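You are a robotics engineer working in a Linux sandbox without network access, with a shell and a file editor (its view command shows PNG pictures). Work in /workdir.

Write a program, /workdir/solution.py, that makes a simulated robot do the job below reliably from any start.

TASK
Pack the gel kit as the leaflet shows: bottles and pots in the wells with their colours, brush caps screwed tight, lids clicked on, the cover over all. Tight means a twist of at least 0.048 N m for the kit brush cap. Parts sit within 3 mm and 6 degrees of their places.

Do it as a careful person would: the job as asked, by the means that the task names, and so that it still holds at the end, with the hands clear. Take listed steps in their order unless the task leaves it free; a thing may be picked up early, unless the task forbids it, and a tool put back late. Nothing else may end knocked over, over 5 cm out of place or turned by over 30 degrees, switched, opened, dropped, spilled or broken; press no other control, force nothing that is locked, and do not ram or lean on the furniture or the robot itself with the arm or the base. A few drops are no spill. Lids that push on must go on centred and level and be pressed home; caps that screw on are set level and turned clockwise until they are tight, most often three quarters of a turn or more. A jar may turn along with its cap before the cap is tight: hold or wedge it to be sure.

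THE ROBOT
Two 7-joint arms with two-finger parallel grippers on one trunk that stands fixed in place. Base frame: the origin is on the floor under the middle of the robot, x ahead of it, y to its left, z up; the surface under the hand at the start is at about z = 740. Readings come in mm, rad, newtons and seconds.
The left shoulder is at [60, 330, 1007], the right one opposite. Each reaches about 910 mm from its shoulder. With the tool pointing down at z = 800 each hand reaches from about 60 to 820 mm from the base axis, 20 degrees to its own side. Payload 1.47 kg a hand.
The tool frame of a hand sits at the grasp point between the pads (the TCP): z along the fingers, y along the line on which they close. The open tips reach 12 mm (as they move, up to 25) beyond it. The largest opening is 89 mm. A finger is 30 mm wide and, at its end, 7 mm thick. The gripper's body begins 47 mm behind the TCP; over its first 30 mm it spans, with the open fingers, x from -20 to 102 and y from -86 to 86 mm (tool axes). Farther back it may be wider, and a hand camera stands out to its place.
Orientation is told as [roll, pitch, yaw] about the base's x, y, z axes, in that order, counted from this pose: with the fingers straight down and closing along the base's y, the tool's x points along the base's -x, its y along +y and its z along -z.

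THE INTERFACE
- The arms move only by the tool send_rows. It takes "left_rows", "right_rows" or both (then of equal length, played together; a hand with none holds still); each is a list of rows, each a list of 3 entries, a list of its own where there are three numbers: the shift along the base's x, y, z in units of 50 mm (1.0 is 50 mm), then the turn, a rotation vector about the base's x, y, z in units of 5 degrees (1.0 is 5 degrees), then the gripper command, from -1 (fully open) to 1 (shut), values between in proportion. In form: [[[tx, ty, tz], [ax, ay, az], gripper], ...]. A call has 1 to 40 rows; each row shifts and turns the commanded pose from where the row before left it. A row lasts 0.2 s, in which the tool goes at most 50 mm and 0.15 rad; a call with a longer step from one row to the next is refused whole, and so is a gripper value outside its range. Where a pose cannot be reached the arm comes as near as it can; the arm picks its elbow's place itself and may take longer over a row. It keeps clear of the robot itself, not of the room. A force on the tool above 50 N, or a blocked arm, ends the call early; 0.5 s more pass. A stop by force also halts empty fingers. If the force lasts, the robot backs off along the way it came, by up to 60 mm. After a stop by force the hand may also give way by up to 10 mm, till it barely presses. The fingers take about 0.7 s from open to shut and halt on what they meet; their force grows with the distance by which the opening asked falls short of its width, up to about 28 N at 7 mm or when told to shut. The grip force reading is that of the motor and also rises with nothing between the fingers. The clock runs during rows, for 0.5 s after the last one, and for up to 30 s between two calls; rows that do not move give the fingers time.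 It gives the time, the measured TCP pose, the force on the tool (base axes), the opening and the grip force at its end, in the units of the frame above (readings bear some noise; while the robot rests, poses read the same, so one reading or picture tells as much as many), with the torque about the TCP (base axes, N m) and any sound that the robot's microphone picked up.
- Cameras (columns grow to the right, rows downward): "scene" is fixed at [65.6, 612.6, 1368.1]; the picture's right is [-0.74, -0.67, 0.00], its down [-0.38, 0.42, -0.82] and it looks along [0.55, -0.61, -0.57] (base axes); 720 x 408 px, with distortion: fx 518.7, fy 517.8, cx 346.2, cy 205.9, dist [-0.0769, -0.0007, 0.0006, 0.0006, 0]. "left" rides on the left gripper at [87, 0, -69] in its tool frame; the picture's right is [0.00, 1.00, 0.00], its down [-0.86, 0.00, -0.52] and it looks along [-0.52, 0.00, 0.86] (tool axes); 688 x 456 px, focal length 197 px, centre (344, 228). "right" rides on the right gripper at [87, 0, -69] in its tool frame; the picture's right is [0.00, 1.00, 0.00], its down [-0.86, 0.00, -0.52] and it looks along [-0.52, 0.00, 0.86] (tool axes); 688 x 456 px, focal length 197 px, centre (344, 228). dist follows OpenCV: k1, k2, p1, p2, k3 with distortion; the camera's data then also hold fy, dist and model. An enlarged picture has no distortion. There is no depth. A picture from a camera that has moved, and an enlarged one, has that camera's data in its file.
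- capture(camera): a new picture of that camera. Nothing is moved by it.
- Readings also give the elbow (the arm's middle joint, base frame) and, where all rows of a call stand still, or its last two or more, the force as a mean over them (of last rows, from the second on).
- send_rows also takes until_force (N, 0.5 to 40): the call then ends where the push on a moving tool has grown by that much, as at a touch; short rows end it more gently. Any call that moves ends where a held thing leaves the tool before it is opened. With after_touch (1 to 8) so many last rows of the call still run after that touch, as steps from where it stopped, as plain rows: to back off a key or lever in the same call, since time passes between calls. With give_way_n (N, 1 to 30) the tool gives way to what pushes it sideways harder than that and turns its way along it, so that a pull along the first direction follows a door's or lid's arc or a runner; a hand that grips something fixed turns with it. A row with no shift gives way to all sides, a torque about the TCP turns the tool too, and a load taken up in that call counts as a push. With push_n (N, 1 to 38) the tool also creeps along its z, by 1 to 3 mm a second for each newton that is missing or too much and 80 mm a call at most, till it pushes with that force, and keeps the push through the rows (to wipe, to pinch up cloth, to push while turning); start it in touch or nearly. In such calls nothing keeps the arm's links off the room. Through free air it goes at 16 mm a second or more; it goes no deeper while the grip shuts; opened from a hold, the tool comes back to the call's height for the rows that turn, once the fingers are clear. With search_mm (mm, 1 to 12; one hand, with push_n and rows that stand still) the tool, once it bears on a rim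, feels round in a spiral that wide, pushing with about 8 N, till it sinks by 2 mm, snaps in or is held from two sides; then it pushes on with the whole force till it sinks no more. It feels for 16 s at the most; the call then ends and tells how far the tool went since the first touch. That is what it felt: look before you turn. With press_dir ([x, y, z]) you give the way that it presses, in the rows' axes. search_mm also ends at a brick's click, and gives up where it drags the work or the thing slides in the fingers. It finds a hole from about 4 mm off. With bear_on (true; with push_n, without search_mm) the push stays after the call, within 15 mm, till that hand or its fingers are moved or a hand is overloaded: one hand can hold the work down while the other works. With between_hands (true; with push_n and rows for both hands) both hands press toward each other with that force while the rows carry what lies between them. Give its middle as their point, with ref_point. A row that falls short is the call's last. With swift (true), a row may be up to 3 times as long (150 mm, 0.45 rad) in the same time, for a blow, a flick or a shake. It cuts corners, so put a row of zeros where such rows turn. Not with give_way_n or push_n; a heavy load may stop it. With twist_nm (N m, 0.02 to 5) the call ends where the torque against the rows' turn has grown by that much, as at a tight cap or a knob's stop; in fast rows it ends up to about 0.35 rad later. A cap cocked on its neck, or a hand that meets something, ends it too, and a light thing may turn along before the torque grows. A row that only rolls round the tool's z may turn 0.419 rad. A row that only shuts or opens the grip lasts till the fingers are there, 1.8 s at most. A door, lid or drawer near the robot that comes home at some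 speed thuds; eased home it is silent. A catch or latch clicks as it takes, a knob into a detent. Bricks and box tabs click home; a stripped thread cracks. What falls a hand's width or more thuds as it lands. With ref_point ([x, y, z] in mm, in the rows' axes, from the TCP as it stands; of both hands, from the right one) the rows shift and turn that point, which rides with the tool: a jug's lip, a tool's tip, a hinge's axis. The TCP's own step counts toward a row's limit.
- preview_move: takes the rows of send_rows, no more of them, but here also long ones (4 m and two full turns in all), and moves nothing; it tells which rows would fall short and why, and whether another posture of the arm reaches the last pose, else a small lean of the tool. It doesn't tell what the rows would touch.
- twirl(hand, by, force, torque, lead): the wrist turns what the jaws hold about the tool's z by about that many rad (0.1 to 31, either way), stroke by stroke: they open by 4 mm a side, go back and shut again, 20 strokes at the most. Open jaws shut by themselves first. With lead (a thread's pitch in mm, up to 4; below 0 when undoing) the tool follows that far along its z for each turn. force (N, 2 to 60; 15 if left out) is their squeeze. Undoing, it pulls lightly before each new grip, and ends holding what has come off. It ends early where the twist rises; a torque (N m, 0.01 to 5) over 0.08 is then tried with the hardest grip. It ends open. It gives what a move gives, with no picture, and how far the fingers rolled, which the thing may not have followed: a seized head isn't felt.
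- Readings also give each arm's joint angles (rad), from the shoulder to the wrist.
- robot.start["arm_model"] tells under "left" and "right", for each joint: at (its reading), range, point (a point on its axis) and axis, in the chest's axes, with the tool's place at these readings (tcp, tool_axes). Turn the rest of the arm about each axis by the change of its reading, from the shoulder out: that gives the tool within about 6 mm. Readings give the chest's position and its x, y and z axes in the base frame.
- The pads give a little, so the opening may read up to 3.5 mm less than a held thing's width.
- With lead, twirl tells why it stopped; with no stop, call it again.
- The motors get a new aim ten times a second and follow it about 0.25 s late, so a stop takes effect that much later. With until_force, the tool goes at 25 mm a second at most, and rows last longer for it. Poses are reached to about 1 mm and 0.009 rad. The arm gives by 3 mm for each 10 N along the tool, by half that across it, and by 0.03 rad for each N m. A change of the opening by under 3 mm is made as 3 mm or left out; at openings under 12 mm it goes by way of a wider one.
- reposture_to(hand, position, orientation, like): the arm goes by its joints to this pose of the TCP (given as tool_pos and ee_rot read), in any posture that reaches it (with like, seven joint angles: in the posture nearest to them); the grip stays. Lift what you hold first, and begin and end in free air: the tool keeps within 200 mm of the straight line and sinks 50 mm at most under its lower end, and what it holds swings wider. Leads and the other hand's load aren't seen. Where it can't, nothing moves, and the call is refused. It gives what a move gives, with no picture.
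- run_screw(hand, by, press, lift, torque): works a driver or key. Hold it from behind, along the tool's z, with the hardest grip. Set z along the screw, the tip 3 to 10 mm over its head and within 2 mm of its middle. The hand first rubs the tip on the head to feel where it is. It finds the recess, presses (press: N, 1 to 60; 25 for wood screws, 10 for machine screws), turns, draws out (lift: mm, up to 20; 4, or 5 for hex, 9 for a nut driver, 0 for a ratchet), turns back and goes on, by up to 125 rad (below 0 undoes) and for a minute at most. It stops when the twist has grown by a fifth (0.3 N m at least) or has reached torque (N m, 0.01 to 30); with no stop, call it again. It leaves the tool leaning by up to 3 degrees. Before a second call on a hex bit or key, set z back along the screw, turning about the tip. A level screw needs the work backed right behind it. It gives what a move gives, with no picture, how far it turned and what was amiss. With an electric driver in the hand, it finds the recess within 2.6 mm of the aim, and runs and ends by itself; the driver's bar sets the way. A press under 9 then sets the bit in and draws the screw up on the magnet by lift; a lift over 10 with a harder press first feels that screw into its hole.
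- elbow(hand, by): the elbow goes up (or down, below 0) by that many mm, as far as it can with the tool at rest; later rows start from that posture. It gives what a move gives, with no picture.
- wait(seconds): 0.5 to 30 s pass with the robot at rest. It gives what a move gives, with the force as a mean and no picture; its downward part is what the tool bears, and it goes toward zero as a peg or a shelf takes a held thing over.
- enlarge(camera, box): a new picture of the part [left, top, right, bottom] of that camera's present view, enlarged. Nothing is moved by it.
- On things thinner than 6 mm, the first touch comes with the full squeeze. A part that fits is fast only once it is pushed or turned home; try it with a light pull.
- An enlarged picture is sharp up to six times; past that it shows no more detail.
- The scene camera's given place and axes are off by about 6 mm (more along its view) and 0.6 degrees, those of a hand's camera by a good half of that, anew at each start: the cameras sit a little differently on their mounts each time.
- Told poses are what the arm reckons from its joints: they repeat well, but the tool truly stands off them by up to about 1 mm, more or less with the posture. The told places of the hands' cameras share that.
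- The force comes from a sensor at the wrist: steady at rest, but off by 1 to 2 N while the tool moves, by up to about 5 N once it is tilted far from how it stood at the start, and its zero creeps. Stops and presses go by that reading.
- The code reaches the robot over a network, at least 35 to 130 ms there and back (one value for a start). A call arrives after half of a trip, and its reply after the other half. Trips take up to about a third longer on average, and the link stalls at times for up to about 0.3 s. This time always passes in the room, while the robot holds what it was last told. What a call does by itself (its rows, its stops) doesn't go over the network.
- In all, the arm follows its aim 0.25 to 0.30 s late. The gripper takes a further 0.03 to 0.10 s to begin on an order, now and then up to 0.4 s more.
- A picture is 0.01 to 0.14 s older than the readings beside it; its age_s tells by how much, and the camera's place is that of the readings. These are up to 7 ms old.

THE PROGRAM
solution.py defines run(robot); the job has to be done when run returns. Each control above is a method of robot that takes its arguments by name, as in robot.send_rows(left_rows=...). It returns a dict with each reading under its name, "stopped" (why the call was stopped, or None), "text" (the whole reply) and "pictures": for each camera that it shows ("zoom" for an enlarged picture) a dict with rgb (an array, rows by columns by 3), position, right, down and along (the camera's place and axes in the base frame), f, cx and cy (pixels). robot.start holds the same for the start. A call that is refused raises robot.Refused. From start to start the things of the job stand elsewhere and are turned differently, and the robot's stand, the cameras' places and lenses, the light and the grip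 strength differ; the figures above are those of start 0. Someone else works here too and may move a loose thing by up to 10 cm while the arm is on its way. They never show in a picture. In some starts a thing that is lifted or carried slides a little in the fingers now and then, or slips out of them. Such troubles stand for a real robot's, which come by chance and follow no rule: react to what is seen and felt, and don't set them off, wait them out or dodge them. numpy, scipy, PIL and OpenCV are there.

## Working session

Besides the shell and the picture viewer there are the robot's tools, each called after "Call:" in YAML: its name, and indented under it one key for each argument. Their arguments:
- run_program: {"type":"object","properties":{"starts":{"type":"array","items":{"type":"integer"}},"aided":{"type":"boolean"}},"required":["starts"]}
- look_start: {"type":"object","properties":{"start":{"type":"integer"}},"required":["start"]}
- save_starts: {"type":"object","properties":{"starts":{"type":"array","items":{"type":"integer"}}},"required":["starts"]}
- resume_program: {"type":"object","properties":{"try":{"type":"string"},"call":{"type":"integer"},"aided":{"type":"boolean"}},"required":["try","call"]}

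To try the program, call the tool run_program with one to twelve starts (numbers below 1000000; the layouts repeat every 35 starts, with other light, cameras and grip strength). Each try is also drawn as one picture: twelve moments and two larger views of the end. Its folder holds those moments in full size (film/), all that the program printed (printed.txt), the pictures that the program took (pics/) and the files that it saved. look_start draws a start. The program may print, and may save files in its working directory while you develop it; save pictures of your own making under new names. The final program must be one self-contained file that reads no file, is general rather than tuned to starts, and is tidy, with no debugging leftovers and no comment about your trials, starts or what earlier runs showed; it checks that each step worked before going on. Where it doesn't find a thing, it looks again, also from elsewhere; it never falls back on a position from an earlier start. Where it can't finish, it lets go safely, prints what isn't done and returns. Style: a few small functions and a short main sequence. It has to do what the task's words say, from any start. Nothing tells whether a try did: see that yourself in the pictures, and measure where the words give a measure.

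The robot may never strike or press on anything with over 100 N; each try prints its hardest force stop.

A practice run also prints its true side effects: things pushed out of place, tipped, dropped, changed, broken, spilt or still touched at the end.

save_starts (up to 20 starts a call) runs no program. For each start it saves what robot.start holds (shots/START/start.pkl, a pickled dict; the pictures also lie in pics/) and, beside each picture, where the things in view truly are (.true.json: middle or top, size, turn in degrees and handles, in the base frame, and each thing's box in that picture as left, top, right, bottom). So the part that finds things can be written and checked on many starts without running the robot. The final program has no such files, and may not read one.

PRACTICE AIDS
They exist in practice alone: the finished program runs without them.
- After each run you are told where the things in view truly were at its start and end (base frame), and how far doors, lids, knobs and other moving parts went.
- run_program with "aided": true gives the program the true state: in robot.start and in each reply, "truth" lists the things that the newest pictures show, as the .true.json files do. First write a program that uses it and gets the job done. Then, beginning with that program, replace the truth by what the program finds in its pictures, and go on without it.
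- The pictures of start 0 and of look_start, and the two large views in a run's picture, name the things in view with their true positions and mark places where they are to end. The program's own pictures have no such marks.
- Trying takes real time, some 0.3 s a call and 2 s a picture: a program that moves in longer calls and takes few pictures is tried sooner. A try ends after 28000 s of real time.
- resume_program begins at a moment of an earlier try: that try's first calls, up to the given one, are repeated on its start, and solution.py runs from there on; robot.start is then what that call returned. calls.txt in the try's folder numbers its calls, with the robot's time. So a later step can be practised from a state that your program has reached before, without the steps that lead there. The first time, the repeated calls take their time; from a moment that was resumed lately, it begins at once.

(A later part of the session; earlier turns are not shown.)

```bash
cd /workdir; cat src/f_*.py
```

```text
# ---------------------------------------------------------------- finding things

def find_tray(bench, hand):
    """Looks over the table from several places until the tray shows, and notes its rough pose."""
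    for ahead, aside in product((580, 460, 700), (0, 200, -200)):
        score, place = spot_tray(look(bench, [hand], np.array([ahead, aside, TABLE]), [(-60, 40 * hand.sign, 460)], 260))
        if score > 0.35:
            return bench.move_tray(place)
    raise Setback("the tray is nowhere to be seen")


def find_leaflet(bench, views):
    """The leaflet stands behind the tray and is the one tall thing that the hands have to keep off."""
    guesses = [bench.tray.pose @ pose((220, 0, 0), yaw=yaw) @ LEAFLET.stances[0][0] for yaw in range(-15, 16, 3)]
    place = search(views, bench.leaflet, guesses, 160, 10)[1]
    bench.leaflet.pose = adjust(views, LEAFLET, place, (20, 20, 0, 0, 0, 3), 12)[1]


def calibrate(bench, hand):
    """Learns how the camera sits on its mount, and the tray's exact pose, from three pictures of the tray."""
    tray = bench.tray.pose
    views = [look(bench, [hand], bench.tray.middle, [(x, y, 240)], 100, twist)
             for x, y, twist in ((0, -30, -60), (-70, 30 * hand.sign, 0), (0, 30, 60))]

    def error(values):
        return pose(values[4:7], *values[7:10]) @ np.diag([1, 1, 1 + values[10] / 100, 1])

    def place(view, values):
        return view.told @ inv(view.told @ error(values)) @ tray @ pose(values[:3], yaw=values[3])

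    values, share = refine(views, TRAY, place, (15, 15, 0.5, 3, 5, 5, 5, 0.7, 0.7, 0.7, 0.5), 30)
    if share < 0.6:
        raise Setback("the tray's pictures don't agree")
    bench.move_tray(tray @ pose((*values[:2], 0), yaw=values[3]))
    strip = apply(place(views[1], values), grid([-33], spaced(-85, 85, 5), [TRAY_TOP]))
    hand.white = [np.median(sample(tint, views[1].pixels(strip) / 2)) for tint in views[1].tint()[:2]]
    hand.mount_error = error(values)


def fit(views, thing, guess, reach, solids):
    """Refines the pose of a thing that rests at a known height, which several pictures may see a little off: (merit, pose)."""
    share, place = adjust(views, thing.kind, guess, (3, 3, 0.5 * (len(views) > 1), 0, 0, 8), reach, solids)
    height = place[2, 3] - guess[2, 3]
    return share * search(views, thing, [place], 1, 1, solids)[0] / (1 + (height / 5) ** 4), raised(place, -height)


def turned(thing, yaws):
    centre = pose(thing.middle)
    return [centre @ pose(yaw=yaw) @ inv(centre) @ thing.pose for yaw in yaws]


def refind(views, thing, yaws, reach, step, solids=()):
    """The best fit of the thing where it was last seen or nearby: (merit, pose)."""
    nearby = search(views, thing, turned(thing, yaws), reach, step, solids)[1]
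    return max((fit(views, thing, guess, step + 1, solids) for guess in (thing.pose, nearby)), key=first)


def could_lie(bench, views, place, floor):
    """Whether that place is on the given floor, off the leaflet and in view."""
    off_leaflet = LEAFLET.pieces[0].distance(apply(inv(bench.leaflet.pose), place))
    return (150 < place[0] < 1000 and abs(place[1]) < 700 and bench.floor(place) == floor and off_leaflet > 20
            and any(view.shows(place[None], solids_of(bench.things()))[0] for view in views))


def sightings(bench, views, thing, upset):
    """Every place where the pictures may show such a thing: (merit, thing). An upset one may lie any way up, or in a seat."""
    kind, solids, step = thing.kind, solids_of(bench.things()), max(2.5, thing.kind.size / 20)
    ways = product(enumerate(kind.stances), (TABLE, TABLE + TRAY_TOP)) if upset else [((0, kind.stances[0]), TABLE)]
    for (rank, (stance, span)), floor in ways:
        middle = apply(stance, kind.pieces[0].middle)
        places = (place for place in blobs(views, thing, floor + middle[2]) if could_lie(bench, views, place, floor))
        for place in islice(places, 14 if floor == TABLE else 4):
            near = [view for view in views if view.shows(place[None])[0]]
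            guesses = [pose(place, yaw=yaw) @ pose(-middle) @ stance
                       for yaw in np.arange(0, max(span, 1), np.clip(300 / kind.size, 5, 15))]
            rough = search(near, thing, guesses, max(5 * step, kind.size / 2), step, solids)[1]
            merit, found = fit(near, thing, rough, 1.2 * step, solids)
            yield merit * (0.85 if rank else 1), Thing(kind, thing.colour, found)
    for seat in SEATS if upset else ():
        if seat.kind is kind and seat not in bench.done:
            merit, found = fit(views, thing, bench.tray.pose @ seat.pose, 2, solids)
            yield merit, Thing(kind, thing.colour, found)


def overlap(one, other):
    """Whether two things would stand in each other. One that sits on its mate does so by right."""
    if {one.kind, other.kind} in MATES and abs(one.middle[2] - other.middle[2]) > 7.5:
        return False
    return norm(one.middle - other.middle) < 0.6 * min(one.kind.size, other.kind.size) or any(
        b.kind.pieces[0].distance(apply(inv(b.pose) @ a.pose, a.kind.skin)).min() < -min(0.95 * b.kind.pieces[0].half.min(), 4)
        for a, b in ((one, other), (other, one)))


def missing(bench):
    """How many things of each kind and colour are not known yet."""
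    return Counter([seat.sort for seat in SEATS] + FIXTURES) - Counter(part.sort for part in bench.parts)


def is_free(bench, thing):
    return not any(overlap(thing, part) for part in bench.parts)


def identify(bench, found, least):
    """Adds the best set of sightings that don't overlap to the known parts."""
    for merit, thing in sorted(found, key=first, reverse=True):
        if merit > least and missing(bench)[thing.sort] and is_free(bench, thing):
            bench.parts.append(thing)


def sweep(bench):
    """Pictures of the whole table, from other places each time."""
    views, shift = [], 45 * np.array([np.sin(2 * bench.sweeps), np.sin(5 * bench.sweeps), 0])
    bench.sweeps += 1
    for hand in bench.hands:
        for ahead, aside in ((-150, 110), (20, 110), (190, 110), (190, 370), (20, 370), (-150, 370)):
            target = bench.tray.pose[:3, 3] + [ahead, aside * hand.sign, 0] + shift
            views.append(look(bench, [hand], target, [(0, 0, 420)], 190))
    return views


def first_survey(bench):
    """Finds the things as they were laid out."""
    views = sweep(bench)
    find_leaflet(bench, views)
    overlook_wells(bench, views)
    identify(bench, [found for sort in missing(bench) for found in sightings(bench, views, Thing(*sort), False)], 0.12)


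def could_lean(bench, kind, where):
    """Whether a thing in that pose is near the table or the tray without standing in either."""
    skin = apply(inv(bench.tray.pose) @ where, kind.skin)
    walled_in = (TRAY.pieces[0].distance(skin) < -3) & np.all([well.distance(skin) > 3 for well in WELLS], 0)
    return -3 < skin[:, 2].min() < TRAY_TOP + 25 and not walled_in.any()


def tumbled(bench, views, thing):
    """Fits of a thing that may lean on something or sit in a well: (merit, thing)."""
    kind, solids = thing.kind, solids_of(bench.things())
    spins = [0] if len(kind.twins) > 8 else range(0, 180 if kind is BOARD else 90, 30)
    rough = [search(views, thing, [pose(thing.middle, 0, tilt, yaw) @ pose(-kind.pieces[0].middle, yaw=spin) for spin in spins],
                    10, 2, solids, np.eye(3)) for tilt, yaw in grid(range(0, 181, 20), range(0, 360, 20))]
    for _, place in sorted((found for found in rough if could_lean(bench, kind, found[1])), key=first)[-15:]:
        guesses = [moved(place, (0, 0, 0), turn) for turn in grid(*[(-8, 0, 8)] * 3)]
        place = search(views, thing, guesses, 3, 1, solids, np.eye(3))[1]
        share, place = adjust(views, kind, place, (2, 2, 2, 6, 6, 6), 2, solids)
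        if could_lean(bench, kind, place):
            yield 0.7 * share * search(views, thing, [place], 1, 1, solids)[0], replace(thing, pose=place)


def hollowness(view, lid):
    """How much darker the lid's upper side is just within the rim than on it."""
    top = pose(lid.middle) @ pose((0, 0, 5.5))
    on_rim, within = (np.log(sample(view.image, view.pixels(apply(top, ring(2 * radius, 2 * radius, radius, 0)))).mean(2) + 4)
                      for radius in (15.3, 12.5))
    return np.mean(on_rim - within)


def overlook_wells(bench, views):
    """The rims of the wells look much like the parts that belong there."""
    for view in views:
        view.overlook([apply(bench.tray.pose, hole) for hole in HOLES])


def inspect(bench, thing):
    """Looks closely from both long sides at a thing that may lie any way up: (merit, thing)."""
    length = thing.pose[:3, thing.kind.pieces[0].half.argmax()]
    frame = pose(yaw=heading(length) if len(thing.kind.twins) < 8 or thing.kind is CAP else 0)
    views = [look(bench, bench.hands, thing.middle, apply(frame, grid((-70, 0, 70), [side], [200])), thing.kind.size + 35)
             for side in (95, -95)]
    overlook_wells(bench, views)
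    return best_sighting(bench, views, thing)


def best_sighting(bench, views, thing):
    """What close pictures tell of the thing's pose: (merit, thing). A lid's outline doesn't tell which side is up."""
    def best(found):
        return max([(0, thing)] + [(merit, other) for merit, other in found
                                   if norm(other.middle - thing.middle) < 30 and is_free(bench, other)], key=first)

    resting = best(sightings(bench, views, thing, True))
    merit, thing = best([resting, *(tumbled(bench, views, resting[1]) if thing.kind.grips and resting[0] < 0.2 else ())])
    if thing.kind is LID and abs(thing.pose[2, 2]) > 0.8:
        if (np.mean([hollowness(view, thing) for view in views]) > 0.1) == (thing.pose[2, 2] > 0):
            thing.pose = thing.pose @ inverted(11)
    return merit, thing


def recover(bench, views, sort, least):
    """Looks closely at the likeliest places of a missing thing, and adds what it finds to the known parts."""
    tried, found = [], []
    for merit, thing in sorted(sightings(bench, views, Thing(*sort), True), key=first, reverse=True):
        if len(tried) < 3 and merit > least / 3 and is_free(bench, thing) and all(norm(thing.middle - at) > 25 for at in tried):
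            tried.append(thing.middle)
            with suppress(Setback):
                merit, thing = inspect(bench, thing)
            found.append((merit, thing))
            identify(bench, found, 0.15)
            if not missing(bench)[sort]:
                return
    identify(bench, found, least)


def survey(bench, seat):
    """Looks over the table again, keeps what is still in place and searches for the rest, above all the seat's part."""
    for least in (0.12, 0.09, 0.06):
        views = sweep(bench)
        bench.move_tray(refind(views, bench.tray, range(-30, 31, 5), 110, 5)[1])
        overlook_wells(bench, views)
        doubted = [part for part in bench.parts if part.seat not in bench.done]
        bench.parts = [part for part in bench.parts if part.seat in bench.done]
        solids = solids_of(bench.things())
        for part in doubted:
            merit, place = fit(views, part, part.pose, 2.5, solids)
            if norm(place - part.pose) < 6:
                identify(bench, [(merit, part)], 0.1)
        for sort in missing(bench):
            recover(bench, views, sort, least)
        if any(part.sort == seat.sort and part.seat not in bench.done for part in bench.parts):
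            return


def confirm(bench, view, thing, reach=12):
    """Makes sure by a close picture that the thing is about where it was thought to be, and notes its exact pose."""
    solids = solids_of(bench.things(thing))
    round_upright = len(thing.kind.twins) > 8 and abs(thing.pose[2, 2]) > 0.99
    merit, place = refind([view], thing, [0] if round_upright else (0, -7, 7), reach, 1.5, solids)
    thing.pose = place
    if merit < 0.1 or thing.kind is CAP and fit([view], thing, turned(thing, [180])[0], 2, solids)[0] > 1.2 * merit:
        raise Setback("a part is not where it was seen")


def label_signs(view, bottle, solids):
    """For each side of the bottle, how much of its colour is missing at the label's height; nan where it can't be seen."""
    def colourfulness(points):
        return norm([np.median(sample(tint, view.pixels(points) / 2)) - white for tint, white in zip(view.tint(), view.white)])

    signs = np.full(4, np.nan)
    for side, turn in enumerate(turns(4)):
        face = bottle.pose @ turn
        towards = apply(inv(face), view.eye) - [-13, 0, 19]
        label, glass = (apply(face, grid([-13], spaced(-7, 7, 1), spaced(low, high, 1))) for low, high in ((16, 22), (5, 10)))
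        if -towards[0] / norm(towards) > 0.2 and view.shows(np.vstack([label, glass]), solids).mean() > 0.8:
            signs[side] = 1 - colourfulness(label) / colourfulness(glass)
    return signs


def find_label(bench, bottle):
    """Looks at the bottle's corners until the label shows or three sides are bare; turns its pose so the label is at -x."""
    signs = np.full(4, np.nan)
    for _ in range(4):
        unknown = np.isnan(signs)
        corners = [side for side in range(4) if unknown[side] or unknown[(side + 1) % 4]]
        eyes = [(bottle.pose @ turns(4)[side])[:3, :3] @ [-85, -85, 200] for side in corners]
        view = look(bench, bench.hands, bottle.middle, eyes, 45)
        confirm(bench, view, bottle)
        signs = np.fmax(signs, label_signs(view, bottle, solids_of(bench.things(bottle))))
        if (signs > 0.4).any() or np.isnan(signs).sum() <= 1:
            bottle.pose, bottle.label_known = bottle.pose @ turns(4)[np.nan_to_num(signs, nan=0.4).argmax()], True
            return
```

```bash
cd /workdir; cat src/h_*.py; cat tmp/x21.py
```

```text
# ---------------------------------------------------------------- handling

TIGHT = 0.065
THREAD_PITCH = 2.5
WELL_TWIST = 4.5
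NUDGES = [(0, 0), (1, 0), (-1, 0), (0, 1), (0, -1), (2, 0), (-2, 0), (1, 1), (-1, -1), (1, -1), (-1, 1),
          (3, 0), (-3, 0), (0, 2), (0, -2), (4, 0), (-4, 0), (5, 0), (-5, 0), (6, 0), (-6, 0)]
STANDOFF = 7


def pick(bench, plan):
    hand, part, lift = plan.hand, plan.part, hover(plan.part.kind)
    grasp, placed = part.pose @ plan.grasp, plan.goal @ inv(plan.hold)
    travel(bench, hand, raised(grasp, lift), grasp, raised(grasp, 110), raised(placed, 110), placed)
    hand.grip(plan.opening)
    confirm(bench, hand.view(part.middle, part.kind.size + 22), part)
    grasp = part.pose @ plan.grasp
    if hand_clearance(bench.obstacles(part), grasp, plan.opening) < 1:
        raise Setback("there is no room for the fingers")
    hand.go(raised(grasp, lift))
    if hand.lower(lift, step=4):
        hand.awkward.append(grasp)
        raise Setback("the fingers met something")
    hand.grip(plan.grip.width - 8)
    if not -plan.grip.give < hand.gap - plan.grip.width < 2:
        raise Setback("the fingers did not close on the part")
    hand.load, hand.hold = part, plan.hold
    hand.go(raised(hand.pose, lift))


def check_hold(hand, view):
    """Measures how far the part has slid in the fingers, across the line of sight. The soft block shows squashed."""
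    part, tool = hand.load, hand.pose
    squash = tool @ np.diag([1, hand.gap / 24 if part.kind is BLOCK else 1, 1, 1])
    x, _, z = apply(hand.hold, part.kind.pieces[0].middle) - MOUNT[:3, 3]
    axes, expected = (tool @ pose(pitch=heading((z, x))))[:3, :3], squash @ hand.hold
    kept, slid = (adjust([view], part.kind, guess, (1.5, 1, 0.1, 0.3, 0.7, 0.3), 1.2, axes=axes)
                  for guess in (expected, search([view], part, [expected], 7, 0.5, plane=axes.T[:1])[1]))
    by, turn = difference(expected, (slid if slid[0] > kept[0] + 0.12 else kept)[1])
    part.pose = moved(tool @ hand.hold, by, turn)
    hand.hold = inv(tool) @ part.pose
    return abs(by @ axes[:, 0])


def check_tray(bench, view, solids):
    """Follows small moves of the tray. Gives its pose as this picture has it, height included."""
    share, place = adjust([view], TRAY, bench.tray.pose, (3, 3, 0.7, 0.1, 0.1, 0.7), 4, solids)
    if share < 0.4:
        raise Setback("the tray is not where it was seen")
    bench.move_tray(pose((*place[:2, 3], TABLE), yaw=heading(place[:, 0])))
    return place


def best_twin(bench, hand, seat, grip):
    """The seat's pose, in the tray's frame, that is easiest to reach with the part as it is held."""
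    obstacles = bench.obstacles(hand.load)

    def cost(twin):
        tool = bench.tray.pose @ seat.pose @ twin @ inv(hand.hold)
        strain = hand.strain(raised(tool, hover(seat.kind)))
        room = hand_clearance(obstacles, tool, released(grip)) if strain < np.inf else 0
        return strain + max(8 - room, 0) / 3 if room > 0.5 else np.inf

    least, twin = min(((cost(twin), twin) for twin in seat.kind.twins), key=first)
    if least == np.inf:
        raise Setback("the part can't be put there as it is held")
    return seat.pose @ twin


def line_up(bench, hand, seat, goal):
    """Brings the held part close above its seat, by pictures that show both."""
    for _ in range(4):
        view = hand.view((hand.pose @ hand.hold)[:3, 3] if seat.kind is not COVER else hand.pose[:3, 3], 55)
        if check_hold(hand, view) > 2 and seat in CAP_SEATS + LID_SEATS:
            raise Setback("the part has slid in the fingers")
        tray = check_tray(bench, view, solids_of(bench.things(bench.tray))) if seat.depth else bench.tray.pose
        aim = raised(tray @ goal @ inv(hand.hold), seat.depth + STANDOFF)
        by, turn = difference(hand.load.pose, aim @ hand.hold)
        hand.go(aim)
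        if norm(by[:2]) < 0.8 and norm(turn) < 1 and abs(by[2]) < 3 or not seat.depth:
            return


def sink(hand, lowest):
    """Lowers the part until it bears firmly, easing it past bevels and walls that rub. Gives the hand's height then."""
    rest = hand.force
    while hand.lower(hand.pose[2, 3] - lowest, step=1.2, force=2):
        for _ in range(7):
            if hand.push(rest, 0.8) > 4:
                return hand.pose[2, 3]
    return -np.inf


def insert(hand, seat):
    """Lowers the part into its seat. Where it stops short, tries to the side, most of all the way it can slide in the fingers."""
    top, seated = hand.pose, hand.pose[2, 3] - seat.depth - STANDOFF
    sideways = 1.2 * pose(yaw=hand.angles(top)[2])[:3, :2]
    for nudge in NUDGES if seat.depth else NUDGES[:1]:
        if any(nudge):
            hand.go(raised(hand.pose, top[2, 3] - hand.pose[2, 3]), shifted(top, sideways @ nudge))
        if -np.inf < sink(hand, seated - 10) < seated + seat.play:
            return
    hand.go(raised(hand.pose, top[2, 3] - hand.pose[2, 3]))
    raise Setback("the part does not go in")


def put(bench, hand, seat, grip):
    """Sets the held part into a seat or on a free spot, lets go and checks that it stays there."""
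    part, goal = hand.load, best_twin(bench, hand, seat, grip)
    placed = bench.tray.pose @ goal @ inv(hand.hold)
    travel(bench, hand, raised(placed, seat.depth + 18), placed)
    line_up(bench, hand, seat, goal)
    insert(hand, seat)
    hand.grip(released(grip))
    part.pose = bench.tray.pose @ goal
    hand.go(raised(hand.pose, hover(part.kind)))
    if seat not in CAP_SEATS + LID_SEATS:
        confirm(bench, hand.view(part.middle, part.kind.size + 22), part, 3 if seat.depth else 8)
    if seat.depth and norm(part.pose - bench.tray.pose @ goal) > 4:
        raise Setback("the part does not sit in its place")
    part.seat, bench.screwed[seat] = seat if seat.depth else None, 0


def best_arc(bench, cap, opening):
    """The hand and the clockwise stroke, as tool poses, that turn the cap best."""
    top, obstacles = apply(cap.pose, (0, 0, 41)), bench.obstacles(cap)
    best = np.inf, None, None
    for hand, pitch, half in product(bench.hands, range(0, 31, 5), (90, 60, 40, 25)):
        arc = [tool_pose(top, pitch, hand.bearing(top) + 180 + twist) for twist in spaced(-half, half, 5)[::-1]]
        cost = max(hand.strain(raised(tool, 25)) for tool in arc) + pitch / 5 + 90 / half
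        if cost < best[0] and all(hand_clearance(obstacles, tool, opening) > MARGIN for tool in arc[::4]):
            best = cost, hand, arc
    if best[0] == np.inf:
        raise Setback("no hand can turn the cap")
    return best[1:]


def is_tight(hand, rest):
    """Twists on in small steps and tells whether the cap withstands a tight cap's torque with the hand at rest."""
    for _ in range(6):
        twisted = moved(hand.pose, (0, 0, 0), (0, 0, -3))
        hand.follow([hand.pose, twisted, twisted, twisted])
        if hand.torque[2] - rest > TIGHT:
            return True
    return False


def reach_for(bench, hand, tool, opening):
    """Takes the hand to that pose over the tray, from above and after a last look at the tray."""
    travel(bench, hand, raised(tool, 35), tool)
    hand.grip(opening)
    before = bench.tray.pose
    check_tray(bench, hand.view(tool[:3, 3] - [0, 0, 50], 70), solids_of(bench.things(bench.tray)))
    hand.go(raised(bench.tray.pose @ inv(before) @ tool, 35))
    if hand.lower(35, step=4):
        raise Setback("the fingers met something")


def screw(bench, cap):
    """Turns the cap clockwise, stroke by stroke, and tells whether it got tight. A cocked cap is set on anew."""
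    opening = 29
    hand, arc = best_arc(bench, cap, opening)
    reach_for(bench, hand, arc[0], opening)
    start, stroke = hand.pose, [raised(tool, -THREAD_PITCH * 5 * step / 360) for step, tool in enumerate(arc)]
    tight = False
    for _ in range(1200 // (5 * len(arc))):
        hand.grip(9)
        if not 13 < hand.gap < 19:
            raise Setback("the cap is not between the fingers")
        rest = hand.torque[2]
        stuck = not hand.follow(stroke, twist_nm=TIGHT) and is_tight(hand, rest)
        angle = bench.screwed[cap.seat] + hand.angles(start)[2] - hand.angles(hand.pose)[2]
        tight = stuck and angle > 150
        if tight:
            hand.go(moved(hand.pose, (0, 0, 0), (0, 0, WELL_TWIST)))
            break
        if stuck:
            hand.go(start, raised(start, 6))
            hand.lower(7)
        else:
            bench.screwed[cap.seat] = angle
        hand.grip(opening)
        hand.go(start)
    hand.grip(opening)
    hand.go(raised(hand.pose, 40))
    return tight


def press(bench, lid):
    """Presses on the middle of the lid with the fingertips, and tells whether it snapped home."""
    top, opening = apply(lid.pose, (0, 0, 11)), 14

    def options():
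        for hand, pitch, twist in product(bench.hands, range(0, 31, 5), range(-90, 91, 30)):
            tips = tool_pose(top, pitch, hand.bearing(top) + 180 + twist)
            yield hand, raised(tips @ pose((15 * (pitch > 0), 0, -fingertip(opening))), 10), pitch / 3

    hand, tool = easiest(bench, options(), opening)
    reach_for(bench, hand, tool, opening)
    hand.heard, rest = "", hand.force
    on_neck = hand.lower(13) and tool[2, 3] - hand.pose[2, 3] > 5.5
    for _ in range(30 if on_neck else 0):
        if hand.push(rest, 2) > 44 or "snap" in hand.heard:
            break
    hand.go(raised(tool, 40))
    return "snap" in hand.heard


# ---------------------------------------------------------------- the job

def deliver(bench, seat):
    """Takes the handiest fitting part to the seat, or to a free spot if it needs another grasp."""
    parts = [part for part in bench.parts if part.sort == seat.sort and not part.seat]
    if seat.kind is BOTTLE and parts and parts[0].pose[2, 2] > 0.9 and not parts[0].label_known:
        find_label(bench, parts[0])
    carry(bench, plan_for(bench, parts, seat))


def carry(bench, plan):
    """Carries out a plan. If that fails, the part is set down, or else counts as lost."""
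    try:
        pick(bench, plan)
        put(bench, plan.hand, plan.seat, plan.grip)
    except Setback as setback:
        if not set_down(bench, plan):
            bench.parts.remove(plan.part)
            raise
        print(f"Set down to be taken anew: {setback}")


def set_down(bench, plan):
    """Sets a part that is still held on a free spot of the table; tells whether it stands there."""
    for rest in chain(*rests(bench, plan.part)):
        if plan.hand.load:
            with suppress(Setback):
                put(bench, plan.hand, rest, plan.grip)
                return True
    return False


def clear_hands(bench):
    """Lets go of everything, with a held part resting on what is below it, and parks the hands."""
    for hand in bench.hands:
        with suppress(Setback):
            if hand.load:
                hand.lower(hand.pose[2, 3] - TABLE, step=3)
        if hand.gap < WIDE_OPEN - 10:
            hand.grip(hand.gap + 8)
        hand.load = None
        with suppress(Setback):
            park(bench, hand)


def get_ready(bench):
    """Finds the tray, calibrates both cameras on it and finds the parts."""
    for hand in bench.hands:
        hand.unwind()
        park(bench, hand)
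    for _ in range(4):
        try:
            for hand in bench.hands:
                find_tray(bench, hand)
                calibrate(bench, hand)
            return first_survey(bench)
        except Setback as setback:
            print(f"Looking again: {setback}")
    raise Setback("the table can't be made out")


def fasten(bench, part):
    """Screws a cap tight or clicks a lid on. One that does not take counts as lying loose on top, to be set on anew."""
    if part.kind in (CAP, LID) and not (screw if part.kind is CAP else press)(bench, part):
        part.seat, part.pose = None, raised(part.pose, 4)
    return bool(part.seat)


def pack(bench, seat):
    """Fills the seat and fastens its part. After a setback it looks over the table anew and tries again."""
    unsure = bool(set(missing(bench)) - set(FIXTURES)) and not bench.done
    for _ in range(20):
        try:
            if unsure:
                clear_hands(bench)
                survey(bench, seat)
            unsure, seated = False, [part for part in bench.parts if part.seat is seat]
            if not seated:
                deliver(bench, seat)
            elif fasten(bench, seated[0]):
                return bench.done.append(seat)
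        except Setback as setback:
            print(f"{seat.name}: {setback}")
            unsure = True
    raise Setback("too many setbacks")


def run(robot):
    bench = Bench(robot)
    try:
        get_ready(bench)
        for seat in SEATS:
            pack(bench, seat)
    except (Setback, robot.Refused) as reason:
        print(f"Gave up: {reason}")
    clear_hands(bench)
    undone = [seat.name for seat in SEATS if seat not in bench.done]
    print("Not done: " + ", ".join(undone) if undone else "The kit is packed.")
_VAR=[None]; _ins=insert
def insert(hand,seat):
    v=_VAR[0]
    if v is None: return _ins(hand,seat)
    _ins(hand,seat); hand.push(hand.force,-1.5)
    way=-hand.load.pose[:3,2]*[1,1,0]; start=hand.pose; hand.load=None
    lead,steps=v; path=[shifted(start,way*d) for d in np.cumsum([0,*steps])]
    closed=hand.rows(path); hand.opening=46; rows=hand.rows(path); key=f'{hand.side}_rows'; rows[key][:lead]=closed[key][:lead]
    hand.read(hand.robot.send_rows(**rows)); raise Setback('tipped')
def _main(robot):
    bench=Bench(robot); get_ready(bench); res=[]
    def move(part,test):
        goals=seat_goals(bench,[r for r in chain(*rests(bench,part)) if test(r.pose)]); plan=best_plan(bench,part,goals)
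        if not plan.hand: plan=shift_plan(bench,part); _VAR[0]=None
        try:
            pick(bench,plan); put(bench,plan.hand,plan.seat,plan.grip); return plan,True
        except Setback as e:
            _L('FAILED',e); clear_hands(bench); bench.parts.remove(part); part.pose=shifted(plan.goal,-plan.goal[:3,2]*[1,1,0]*(25 if _VAR[0] else 0))
            m,t=inspect(bench,part)
            if m<0.2:
                survey(bench,[s for s in SEATS if s.sort==part.sort][0]); t=min((p for p in bench.parts if p.kind is part.kind),key=lambda p:norm(p.middle-part.middle)); bench.parts.remove(t)
            part.pose=t.pose; bench.parts.append(part); return plan,False
    lid=min((p for p in bench.parts if p.kind is LID),key=lambda p:norm(p.middle-[550,-250,740]))
    V=[(0,[25,10]),(0,[45,10]),(1,[25,25]),(1,[15,40]),(0,[35,35])]
    for i in range(15):
        if lid.pose[2,2]>0.5: _VAR[0]=None; move(lid,lambda T:abs(T[2,2])<0.1)
        _VAR[0]=V[i%5]; z=lid.pose[2,2]; plan,ok=move(lid,lambda T:abs(T[2,2])<0.1)
        res.append('%s p%.0f %+.0f>%+.0f d%.0f'%(i%5,plan.hand.angles(plan.goal@inv(plan.hold))[1],z,lid.pose[2,2],norm((lid.middle-plan.goal[:3,3])[:2]))); _L('RESULT',res[-1])
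    print(res); res=[]; _VAR[0]=None
    board=[p for p in bench.parts if p.kind is BOARD][0]
    for i in range(9):
        flat=abs(board.pose[2,2])>0.9; plan,ok=move(board,(lambda T:abs(T[2,2])<0.1) if flat or i==0 else (lambda T:abs(T[2,2])>0.9))
        res.append('%s w%.0f %s'%('flat' if flat else 'edge',plan.grip.width,ok))
    print(res)
```

```bash
cd /workdir; sed -n 1518,1535p runs/026_start14/log.txt | cut -c1-260; sed -n 1605,1625p runs/026_start14/log.txt | cut -c1-260; grep -n "FAILED" runs/026_start2/log.txt | tail -12; cat dev/build.sh; cat dev/hook.py
```

```text
RESULT 4 p-30 -1>-1 d26
pick 
  #1038 t1540 r 11 (299.8 -450.0 1020.8) (-0.1 20.1 -179.9) F (0.0 0.0 0.2) T (0.010 0.030 0.010) gap 88.6 q (53 101 -81)
  #1039 t1542 r reposture_to (300.2 -449.6 1019.8) (0.1 20.0 -179.9) F (-0.3 -0.4 0.0) T (0.060 -0.020 0.030) gap 88.6 q (2 65 -29)
  #1041 t1548 l 21 (430.2 35.1 821.6) (0.1 -0.3 175.7) F (-0.2 0.4 0.2) T (-0.080 -0.040 0.000) gap 88.9 q (-17 42 46)
  #1042 t1548 l 1 (430.2 35.2 821.7) (0.1 -0.3 175.7) F (-0.4 0.3 0.4) T (-0.070 -0.060 0.000) gap 88.9 q (-17 42 46)
  #1043 view l (430.68 34.90 821.57) (0.1 -0.4 175.7) bend 0.65 slack 245
refind board 0.38 moved (-0.36 0.52 0.00) (0.0 -0.0 -0.4) 0.1s
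confirm rose board (430.7 34.3 757.0) y-4.9 t90.0 | truth mini emery board err (0.7 -0.7 0.0) yaw -95.0 tilt 0
  #1044 t1549 l 1 (430.3 34.2 823.7) (-0.2 0.1 175.2) F (-0.6 0.5 0.4) T (-0.100 -0.080 0.010) gap 88.9 q (-17 42 46)
  #1045 t1553 l 14 u (431.1 34.6 768.2) (-0.2 0.1 175.2) F (-0.5 0.4 0.0) T (-0.090 -0.080 0.000) gap 88.9 q (-27 36 53)
  #1046 t1554 l 1 (431.3 32.9 771.0) (0.0 0.3 175.1) F (-0.3 -1.1 3.7) T (-0.100 -0.010 0.010) gap 74.5 q (-27 36 53)
!! pick: the fingers did not close on the part
FAILED the fingers did not close on the part
  #1047 t1555 l 1 (430.4 34.3 768.3) (-0.1 0.3 175.1) F (-0.5 0.3 0.2) T (-0.060 -0.080 0.000) gap 83.2 q (-27 35 53)
  #1048 t1560 l 22 (299.2 451.1 1020.6) (-0.1 19.6 179.8) F (-0.8 -0.8 0.5) T (0.090 -0.100 0.040) gap 83.2 q (0 65 -28)
  #1050 t1565 r 22 (286.5 72.0 883.7) (-0.3 0.0 -126.8) F (-0.3 -0.1 -0.2) T (0.030 -0.020 0.010) gap 88.6 q (-11 50 16)
  #1051 view r (286.05 72.93 883.82) (-0.3 -0.1 233.1) bend 0.76 slack 243
    0.28 silver pot (718.9 11.3 740.0) y-0.4 t0.0 | truth silver glitter pot err (-0.1 -1.7 0.0) yaw -173.0 tilt 0
    0.24 peach block (501.7 -93.6 767.3) y55.5 t0.0 | truth buffing block err (-2.3 -1.6 -0.7) yaw 143.0 tilt 0
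    0.27 blue pot (571.3 -150.1 740.0) y1.1 t0.0 | truth blue glitter pot err (1.3 -1.1 0.0) yaw -39.0 tilt 0
    0.27 rose board (440.3 137.1 757.0) y-5.2 t90.0 | truth mini emery board err (0.3 -0.9 0.0) yaw -95.0 tilt 0
    0.41 black lid (504.8 -350.4 751.0) y-178.6 t180.0 | truth pot lid err (0.8 -0.4 0.5) yaw 104.0 tilt 180
    0.40 rose board (430.6 35.7 757.0) y-4.4 t90.0 | truth mini emery board err (-0.4 1.7 0.0) yaw -95.0 tilt 0
pick 
  #1102 t1672 l 9 (429.9 36.1 822.7) (0.1 0.4 175.6) F (0.0 0.9 0.3) T (-0.160 -0.010 0.010) gap 88.9 q (-11 40 42)
  #1103 t1673 l 1 (430.0 36.2 822.8) (0.1 0.4 175.6) F (-0.3 0.7 0.1) T (-0.130 -0.050 0.010) gap 88.9 q (-11 40 42)
  #1104 view l (430.55 35.94 823.00) (0.2 0.4 175.6) bend 0.64 slack 248
refind board 0.43 moved (0.21 -2.93 0.00) (0.0 0.0 -0.4) 0.1s
confirm rose board (430.8 32.8 757.0) y-4.9 t90.0 | truth mini emery board err (-0.2 -1.2 0.0) yaw -95.0 tilt 0
  #1105 t1674 l 1 (430.8 32.9 823.2) (-0.3 0.1 175.2) F (0.0 0.5 0.2) T (-0.110 0.000 0.010) gap 88.9 q (-12 41 42)
  #1106 t1678 l 14 u (430.5 33.1 768.3) (-0.3 0.1 175.2) F (-0.5 0.6 0.2) T (-0.110 -0.070 0.010) gap 88.9 q (-20 34 48)
  #1107 t1679 l 1 (431.0 31.7 771.1) (-0.1 0.2 175.1) F (-1.4 0.3 5.6) T (-0.270 -0.020 0.030) gap 74.9 q (-19 34 48)
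!! pick: the fingers did not close on the part
FAILED the fingers did not close on the part
  #1108 t1680 l 1 (430.9 32.0 771.3) (-0.1 0.1 175.1) F (-0.4 0.7 0.3) T (-0.130 -0.070 0.010) gap 83.2 q (-19 34 48)
  #1109 t1685 l 22 (299.5 451.3 1016.7) (-0.1 19.8 179.8) F (-0.7 -0.7 0.9) T (0.080 -0.080 0.040) gap 83.2 q (-7 65 -22)
  #1111 t1691 r 25 (235.1 158.3 882.4) (-0.3 0.0 -120.5) F (0.1 0.1 -0.4) T (-0.010 0.020 0.000) gap 88.9 q (38 62 -16)
  #1112 view r (235.11 158.52 882.37) (-0.3 -0.0 239.5) bend 0.79 slack 189
1473:FAILED tipped
1523:FAILED tipped
1629:FAILED tipped
1720:FAILED the fingers did not close on the part
1811:FAILED the fingers did not close on the part
1903:FAILED the fingers did not close on the part
1995:FAILED the fingers did not close on the part
2087:FAILED the fingers did not close on the part
2179:FAILED the fingers did not close on the part
2271:FAILED the fingers did not close on the part
2386:FAILED the fingers did not close on the part
2477:FAILED the fingers met something
#!/bin/bash
# build.sh [final | extra.py]
cd /workdir
if [ "$1" = final ]; then cat src/*.py > solution.py; else cat src/*.py dev/hook.py $1 > solution.py; fi
python -m py_compile solution.py && wc -l solution.py


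# ================================================================ development logging (not in the final program)
import pickle as _pickle, time as _time, traceback as _tb
_KN={globals()[n]:n.lower() for n in 'BOTTLE CAP POT LID BLOCK BOARD COVER RACK REST LEAFLET TRAY'.split()}
class _D: log=None; n=0; truth=None; views={}; events=[]; quiet=0; clock=0; bench=None; peak=0
def _f(v,n=1): return '('+' '.join('%.*f'%(n,x) for x in np.ravel(v))+')'
def _L(*a): print(*a,file=_D.log,flush=True)
def _P(T):
    tilt=np.degrees(np.arccos(np.clip(T[2,2],-1,1)))
    return _f(T[:3,3])+' y%.1f t%.1f'%(heading(T[:,2]) if 45<tilt<135 else heading(T[:,0]),tilt)
def _N(t): return t.colour+' '+_KN[t.kind]
def _T(t):
    if not _D.truth: return ''
    mid=apply(t.pose,(t.kind.skin.min(0)+t.kind.skin.max(0))/2)
    k=min(_D.truth,key=lambda k:norm(mid-k['centre'])); e=mid-k['centre']
    return ' | truth %s err %s yaw %s tilt %s'%(k['name'],_f(e),k['yaw'],k['tilt']) if norm(e)<25 else ' | no truth near'
_KNOWN=('tool_pos','ee_rot','_force','mean force','_torque','finger_gap','joint angles','_elbow','chest ','clock','joints allow','truth','picture')
class _Robot:
    def __init__(s,r): s.r=r; s.start=r.start; s.Refused=r.Refused
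    def __getattr__(s,name):
        def call(**k):
            _D.n+=1
            try: r=getattr(s.r,name)(**k)
            except s.r.Refused as e: _L('  #%d %s REFUSED %s'%(_D.n,name,e)); raise
            _D.clock=r.get('clock',_D.clock)
            if name in('enlarge','capture'): _D.truth=r.get('truth'); return r
            ex=[l.split('; the commanded pose now')[0].replace('the force on the tool changed by as much as was asked','touch')[:330] for l in r['text'].split('\n') if l and not any(x in l.split(':')[0] for x in _KNOWN)]
            side='left' if 'left_rows' in k or k.get('hand')=='left' else 'right'
            if name=='preview_move':
                if 'fall short' in r['text']: _L('  #%d preview'%_D.n,side,r['text'][:300])
                return r
            _L('  #%d t%.0f %s %s%s'%(_D.n,_D.clock,side[0],name if name!='send_rows' else len(k[side+'_rows']),''.join(' '+x[0] for x in k if x in('until_force','twist_nm'))),_f(r[side+'_tool_pos']),_f(np.degrees(r[side+'_ee_rot'])),'F',_f(r[side+'_force']),'T',_f(r[side+'_torque'],3),'gap',r[side+'_finger_gap'],'q',_f(np.degrees(r[side+'_joint angles'][4:]),0),*ex)
            return r
        return call
def _wrap(name,before=None,after=None,quiet=False):
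    f=globals()[name]
    def g(*a,**k):
        if before and not _D.quiet: _L(name,before(*a,**k))
        _D.quiet+=quiet; t=_time.time()
        try: r=f(*a,**k)
        except Setback as e:
            _L('!! %s: %s'%(name,e)); raise
        finally: _D.quiet-=quiet
        if after and not _D.quiet: _L(name,after(r,*a,**k),*(['%.1fs'%(_time.time()-t)] if quiet else []))
        return r
    globals()[name]=g
_view=Hand.view
def _v(self,target,half):
    v=_view(self,target,half); v.id=_D.n
    _D.views[v.id]=dict(side=self.side,mount=self.mount_error,white=self.white,tool=self.pose,gap=self.gap,truth=_D.truth,things=[(_KN[t.kind],t.colour,t.pose,t.seat and t.seat.name) for t in _D.bench.things()],load=self.load and _KN[self.load.kind],hold=self.hold)
    _L('  #%d view'%v.id,self.side[0],_f(self.pose[:3,3],2),_f(self.angles(self.pose)),'bend %.2f slack %.0f'%(self.bend(self.pose),self.slack(self.pose))); return v
Hand.view=_v
_bi=Bench.__init__
def _b(self,robot): _bi(self,robot); _D.bench=self
Bench.__init__=_b
def _ev(tag,views,kind,guess,result,score):
    _D.events.append(dict(tag=tag,views=[v.id for v in views],kind=_KN[kind],guess=guess,pose=result,score=score))
    return '%s %.2f moved %s %s'%(_KN[kind],score,_f(difference(guess,result)[0],2),_f(difference(guess,result)[1]))
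_wrap('adjust',after=lambda r,views,kind,guess,spread,*a,**k:('~' if spread[4]>=3 else '')+_ev('adjust',views,kind,guess,r[1],r[0]))
_wrap('refind',after=lambda r,views,thing,*a:_ev('settle',views,thing.kind,thing.pose,r[1],r[0]),quiet=True)
_wrap('spot_tray',after=lambda r,v:'%.2f %s'%(r[0],_P(r[1])))
_wrap('calibrate',after=lambda r,b,h:'%s %s %s white %s tray %s'%(h.side,_f(h.mount_error[:3,3]),_f(difference(np.eye(4),h.mount_error)[1],2),_f(h.white,2),_P(b.tray.pose)))
_wrap('find_leaflet',after=lambda r,b,v:_P(b.leaflet.pose),quiet=True)
def _swept(r,b): _D.swept=[v.id for v in r]; return ''
_wrap('sweep',after=_swept)
_sg=sightings
def sightings(*a):
    _D.quiet+=1
    try: return list(_sg(*a))
    finally: _D.quiet-=1
_M={}
_idf=identify
def identify(b,found,least):
    _M.update({t:x for x,t in found}); return _idf(b,found,least)
def _ident(r,b,*a):
    _D.events.append(dict(tag='identify',views=_D.swept,done=[s.name for s in b.done],things=[(_KN[t.kind],t.colour,t.pose,t.seat and t.seat.name) for t in b.things()]))
    _D.truth=[t for i in _D.swept for t in _D.views[i]['truth'] or []]
    return 'missing '+str([c+' '+_KN[k] for k,c in missing(b)])+''.join('\n    %.2f %s %s%s%s'%(_M[t],_N(t),_P(t.pose),_T(t),' SEATED' if t.seat else '') for t in b.parts if t.seat not in b.done)
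_wrap('first_survey',after=_ident); _wrap('survey',after=_ident)
_wrap('fit',quiet=True)
def _insp(r,b,t):
    ids=sorted(_D.views)[-2:]; _D.truth=[x for i in ids for x in _D.views[i]['truth'] or []]
    _D.events.append(dict(tag='settle',views=ids,kind=_KN[t.kind],colour=t.colour,guess=t.pose,pose=r[1].pose,score=r[0],inspect=True))
    return '%s %s from %s: %.2f %s%s'%(ids,_N(t),_P(t.pose),r[0],_P(r[1].pose),_T(r[1]))
_wrap('inspect',after=_insp)
_wrap('confirm',after=lambda r,b,v,t,*a:_N(t)+' '+_P(t.pose)+_T(t))
_wrap('label_signs',after=lambda r,*a:_f(r,2))
_wrap('find_label',after=lambda r,b,t:_N(t)+' '+_P(t.pose)+_T(t))
def _plan(p,b,parts,seat):
    part=p.part
    g=part.pose@p.grasp
    return '%s %.1f %s grasp %s %s open %.0f hold %s -> %s'%(_N(part),p.cost,p.hand.side,_f(g[:3,3]),_f(p.hand.angles(g),0),p.opening,_f(p.hold[:3,3]),p.seat.name or 'spot '+_P(b.tray.pose@p.seat.pose))
_wrap('plan_for',after=_plan,quiet=True)
def _hold(r,h,v):
    return ('SLID ' if r>2 else '')+_f(h.hold[:3,3],2)+' at '+_P(h.load.pose)+_T(h.load)
_wrap('check_hold',after=_hold)
_wrap('check_tray',after=lambda r,*a:_P(r))
_wrap('deliver',before=lambda b,s:'==== '+s.name+' t%.0f call %d'%(_D.clock,_D.n))
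for _n in 'pick put insert screw press survey set_down'.split(): _wrap(_n,before=lambda *a,**k:'')
_sk=sink
def sink(h,low):
    n=_D.n; z=_sk(h,low); _L('sink gap %.1f calls %d'%(z-low-10,_D.n-n)); return z
_wrap('fasten',after=lambda r,b,t:_N(t)+' '+str(r))
_wrap('travel'); _wrap('look')
_run=run
def run(robot):
    _D.log=open('log.txt','w'); t=_time.time(); c=_time.process_time()
    try: globals().get('_main',_run)(_Robot(robot))
    except Exception: _L(_tb.format_exc()); print(_tb.format_exc()[-700:])
    finally: _pickle.dump(dict(views=_D.views,events=_D.events),open('trace.pkl','wb'))
    print('clock %.0f wall %.0f cpu %.0f calls %d'%(_D.clock,_time.time()-t,_time.process_time()-c,_D.n))
```

```bash
cd /workdir; ls runs/026_start14 | head; grep -n "gap 7[0-9]" runs/026_start2/log.txt | head -12 | cut -c1-200; grep -rn "gap 7[3-9]\.[0-9]" runs/02[0-5]*/log.txt | head -12 | cut -c1-200; cat dev/drop.py dev/drop2.py
```

```text
calls.txt
film
film.png
log.txt
pics
printed.txt
solution.py
trace.pkl
1718:  #1176 t1780 r 1 (438.8 -91.1 771.1) (0.0 0.0 -177.5) F (-0.7 2.8 5.9) T (0.050 0.010 0.030) gap 74.8 q (-29 34 51)
1809:  #1238 t1905 r 1 (438.9 -93.6 770.8) (0.0 0.1 -178.1) F (-0.8 -4.1 6.1) T (0.010 0.060 0.020) gap 74.8 q (-6 30 34)
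1901:  #1301 t2038 r 1 (440.0 -94.9 770.8) (0.0 -0.1 -178.0) F (-2.6 -3.5 6.8) T (-0.080 0.030 -0.040) gap 75.3 q (-3 30 32)
1993:  #1364 t2168 r 1 (440.5 -93.8 770.9) (0.1 0.2 -178.0) F (-1.1 -1.2 5.1) T (0.040 -0.010 0.000) gap 74.8 q (0 30 30)
2085:  #1427 t2304 r 1 (441.4 -96.0 770.7) (0.1 0.0 -178.0) F (-0.7 -4.7 7.7) T (0.060 0.030 0.040) gap 75.3 q (5 30 26)
2177:  #1490 t2440 r 1 (442.4 -97.7 771.0) (-0.1 0.2 -178.2) F (-1.7 -3.3 6.3) T (0.070 -0.010 0.020) gap 74.8 q (11 30 22)
2269:  #1553 t2574 r 1 (442.5 -97.7 771.0) (0.1 0.2 -178.4) F (-0.9 -2.6 6.7) T (0.030 0.040 -0.010) gap 75.3 q (17 31 18)
2384:  #1625 t2769 l 1 (414.7 -93.7 778.3) (-1.0 -19.7 2.7) F (-0.1 0.9 0.9) T (-0.150 -0.010 -0.020) gap 72.0 q (-85 64 -71)
runs/023_start5/log.txt:931:  #707 t1032 l 1 (381.1 -372.4 823.7) (0.1 55.2 129.3) F (-0.7 0.9 -0.5) T (-0.100 -0.060 -0.020) gap 73.5 q (-8 -14 45)
runs/023_start5/log.txt:935:  #709 t1034 l 1 (381.8 -368.1 824.4) (0.0 55.2 128.0) F (-0.8 1.0 -0.2) T (-0.090 -0.050 -0.010) gap 73.5 q (-10 -16 44)
runs/023_start5/log.txt:936:  #710 t1037 l 14 u (381.8 -368.2 769.3) (0.1 55.2 128.0) F (-0.8 0.8 -0.4) T (-0.080 -0.060 0.010) gap 73.5 q (-6 -19 45)
runs/023_start6/log.txt:378:  #238 t422 r 1 (668.5 -183.0 826.3) (0.0 -19.8 133.7) F (0.7 0.8 0.5) T (-0.100 0.080 0.050) gap 73.2 q (47 86 36)
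runs/023_start6/log.txt:382:  #240 t423 r 1 (667.9 -183.6 827.2) (0.0 -19.8 133.7) F (0.7 0.5 0.5) T (-0.070 0.060 0.040) gap 73.2 q (47 86 35)
runs/023_start6/log.txt:383:  #241 t426 r 14 u (667.9 -184.3 772.8) (0.0 -20.3 133.7) F (1.0 0.7 0.6) T (-0.100 0.110 0.060) gap 73.2 q (48 81 34)
# drop injection: opens the fingers at a random moment of a carry
import random as _random
_rng=_random.Random(); _follow=Hand.follow; _pk=pick; _DROP=[False]; _P_DROP=float('0.4')
def pick(bench,plan):
    _DROP[0]=_rng.random()<_P_DROP and plan.part.kind is not COVER; _DROP.append(_rng.random()<0.25); return _pk(bench,plan)
def _fol(self,path,**guard):
    if self.load and _DROP[0] and not guard and len(path)>2 and (_DROP[-1] or len(path)>6):
        _DROP[0]=False; k=_rng.randrange(1,len(path)-1); rows=self.rows(path[:k+3]); key=f'{self.side}_rows'
        for row in rows[key][k-1:]: row[2]=float(max(1-2*(self.gap+8)/WIDE_OPEN,-1))
        _L('DROP',_N(self.load),'at',_P(path[k]@self.hold)); self.read(self.robot.send_rows(**{key:rows[key][-40:]})); self.opening=self.gap; self.load=None
        raise Setback('the part slipped out of the fingers (injected)')
    return _follow(self,path,**guard)
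Hand.follow=_fol
# drop injection: each part of the chosen seats is dropped once, some after a tilt
import random as _random
_rng=_random.Random(); _follow=Hand.follow; _pk=pick; _DROP=[False]; _dl=deliver; _seen=set()
def deliver(bench,seat):
    _DROP[0]=seat not in _seen and seat.kind is not COVER; _seen.add(seat); return _dl(bench,seat)
def _fol(self,path,**guard):
    if self.load and _DROP[0] and not guard:
        _DROP[0]=False; h=_rng.uniform(45,90); top=raised(self.pose,h)
        self.follow(self.path(self.pose,top))
        r,p,y=self.angles(top); tilt=_rng.choice([0,45,70]) if self.load.kind in (LID,POT) and p<15 else 0
        end=tool_pose(top[:3,3]+[_rng.uniform(-20,20),_rng.uniform(-20,20),25*(tilt>0)],max(p,tilt),y)
        if tilt and self.can_follow(self.path(top,end)): self.follow(self.path(top,end))
        _L('DROP',_N(self.load),'at',_P(self.pose@self.hold)); self.grip(self.gap+8)
        raise Setback('the part slipped out of the fingers (injected)')
    return _follow(self,path,**guard)
Hand.follow=_fol
def _main(robot):
    bench=Bench(robot)
    try:
        get_ready(bench)
        for seat in POT_SEATS[1:]+LID_SEATS[1:]+TOOL_SEATS+COVER_SEATS: pack(bench,seat)
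    except (Setback,robot.Refused) as reason: print(f"Gave up: {reason}")
    clear_hands(bench); print([s.name for s in bench.done])
```

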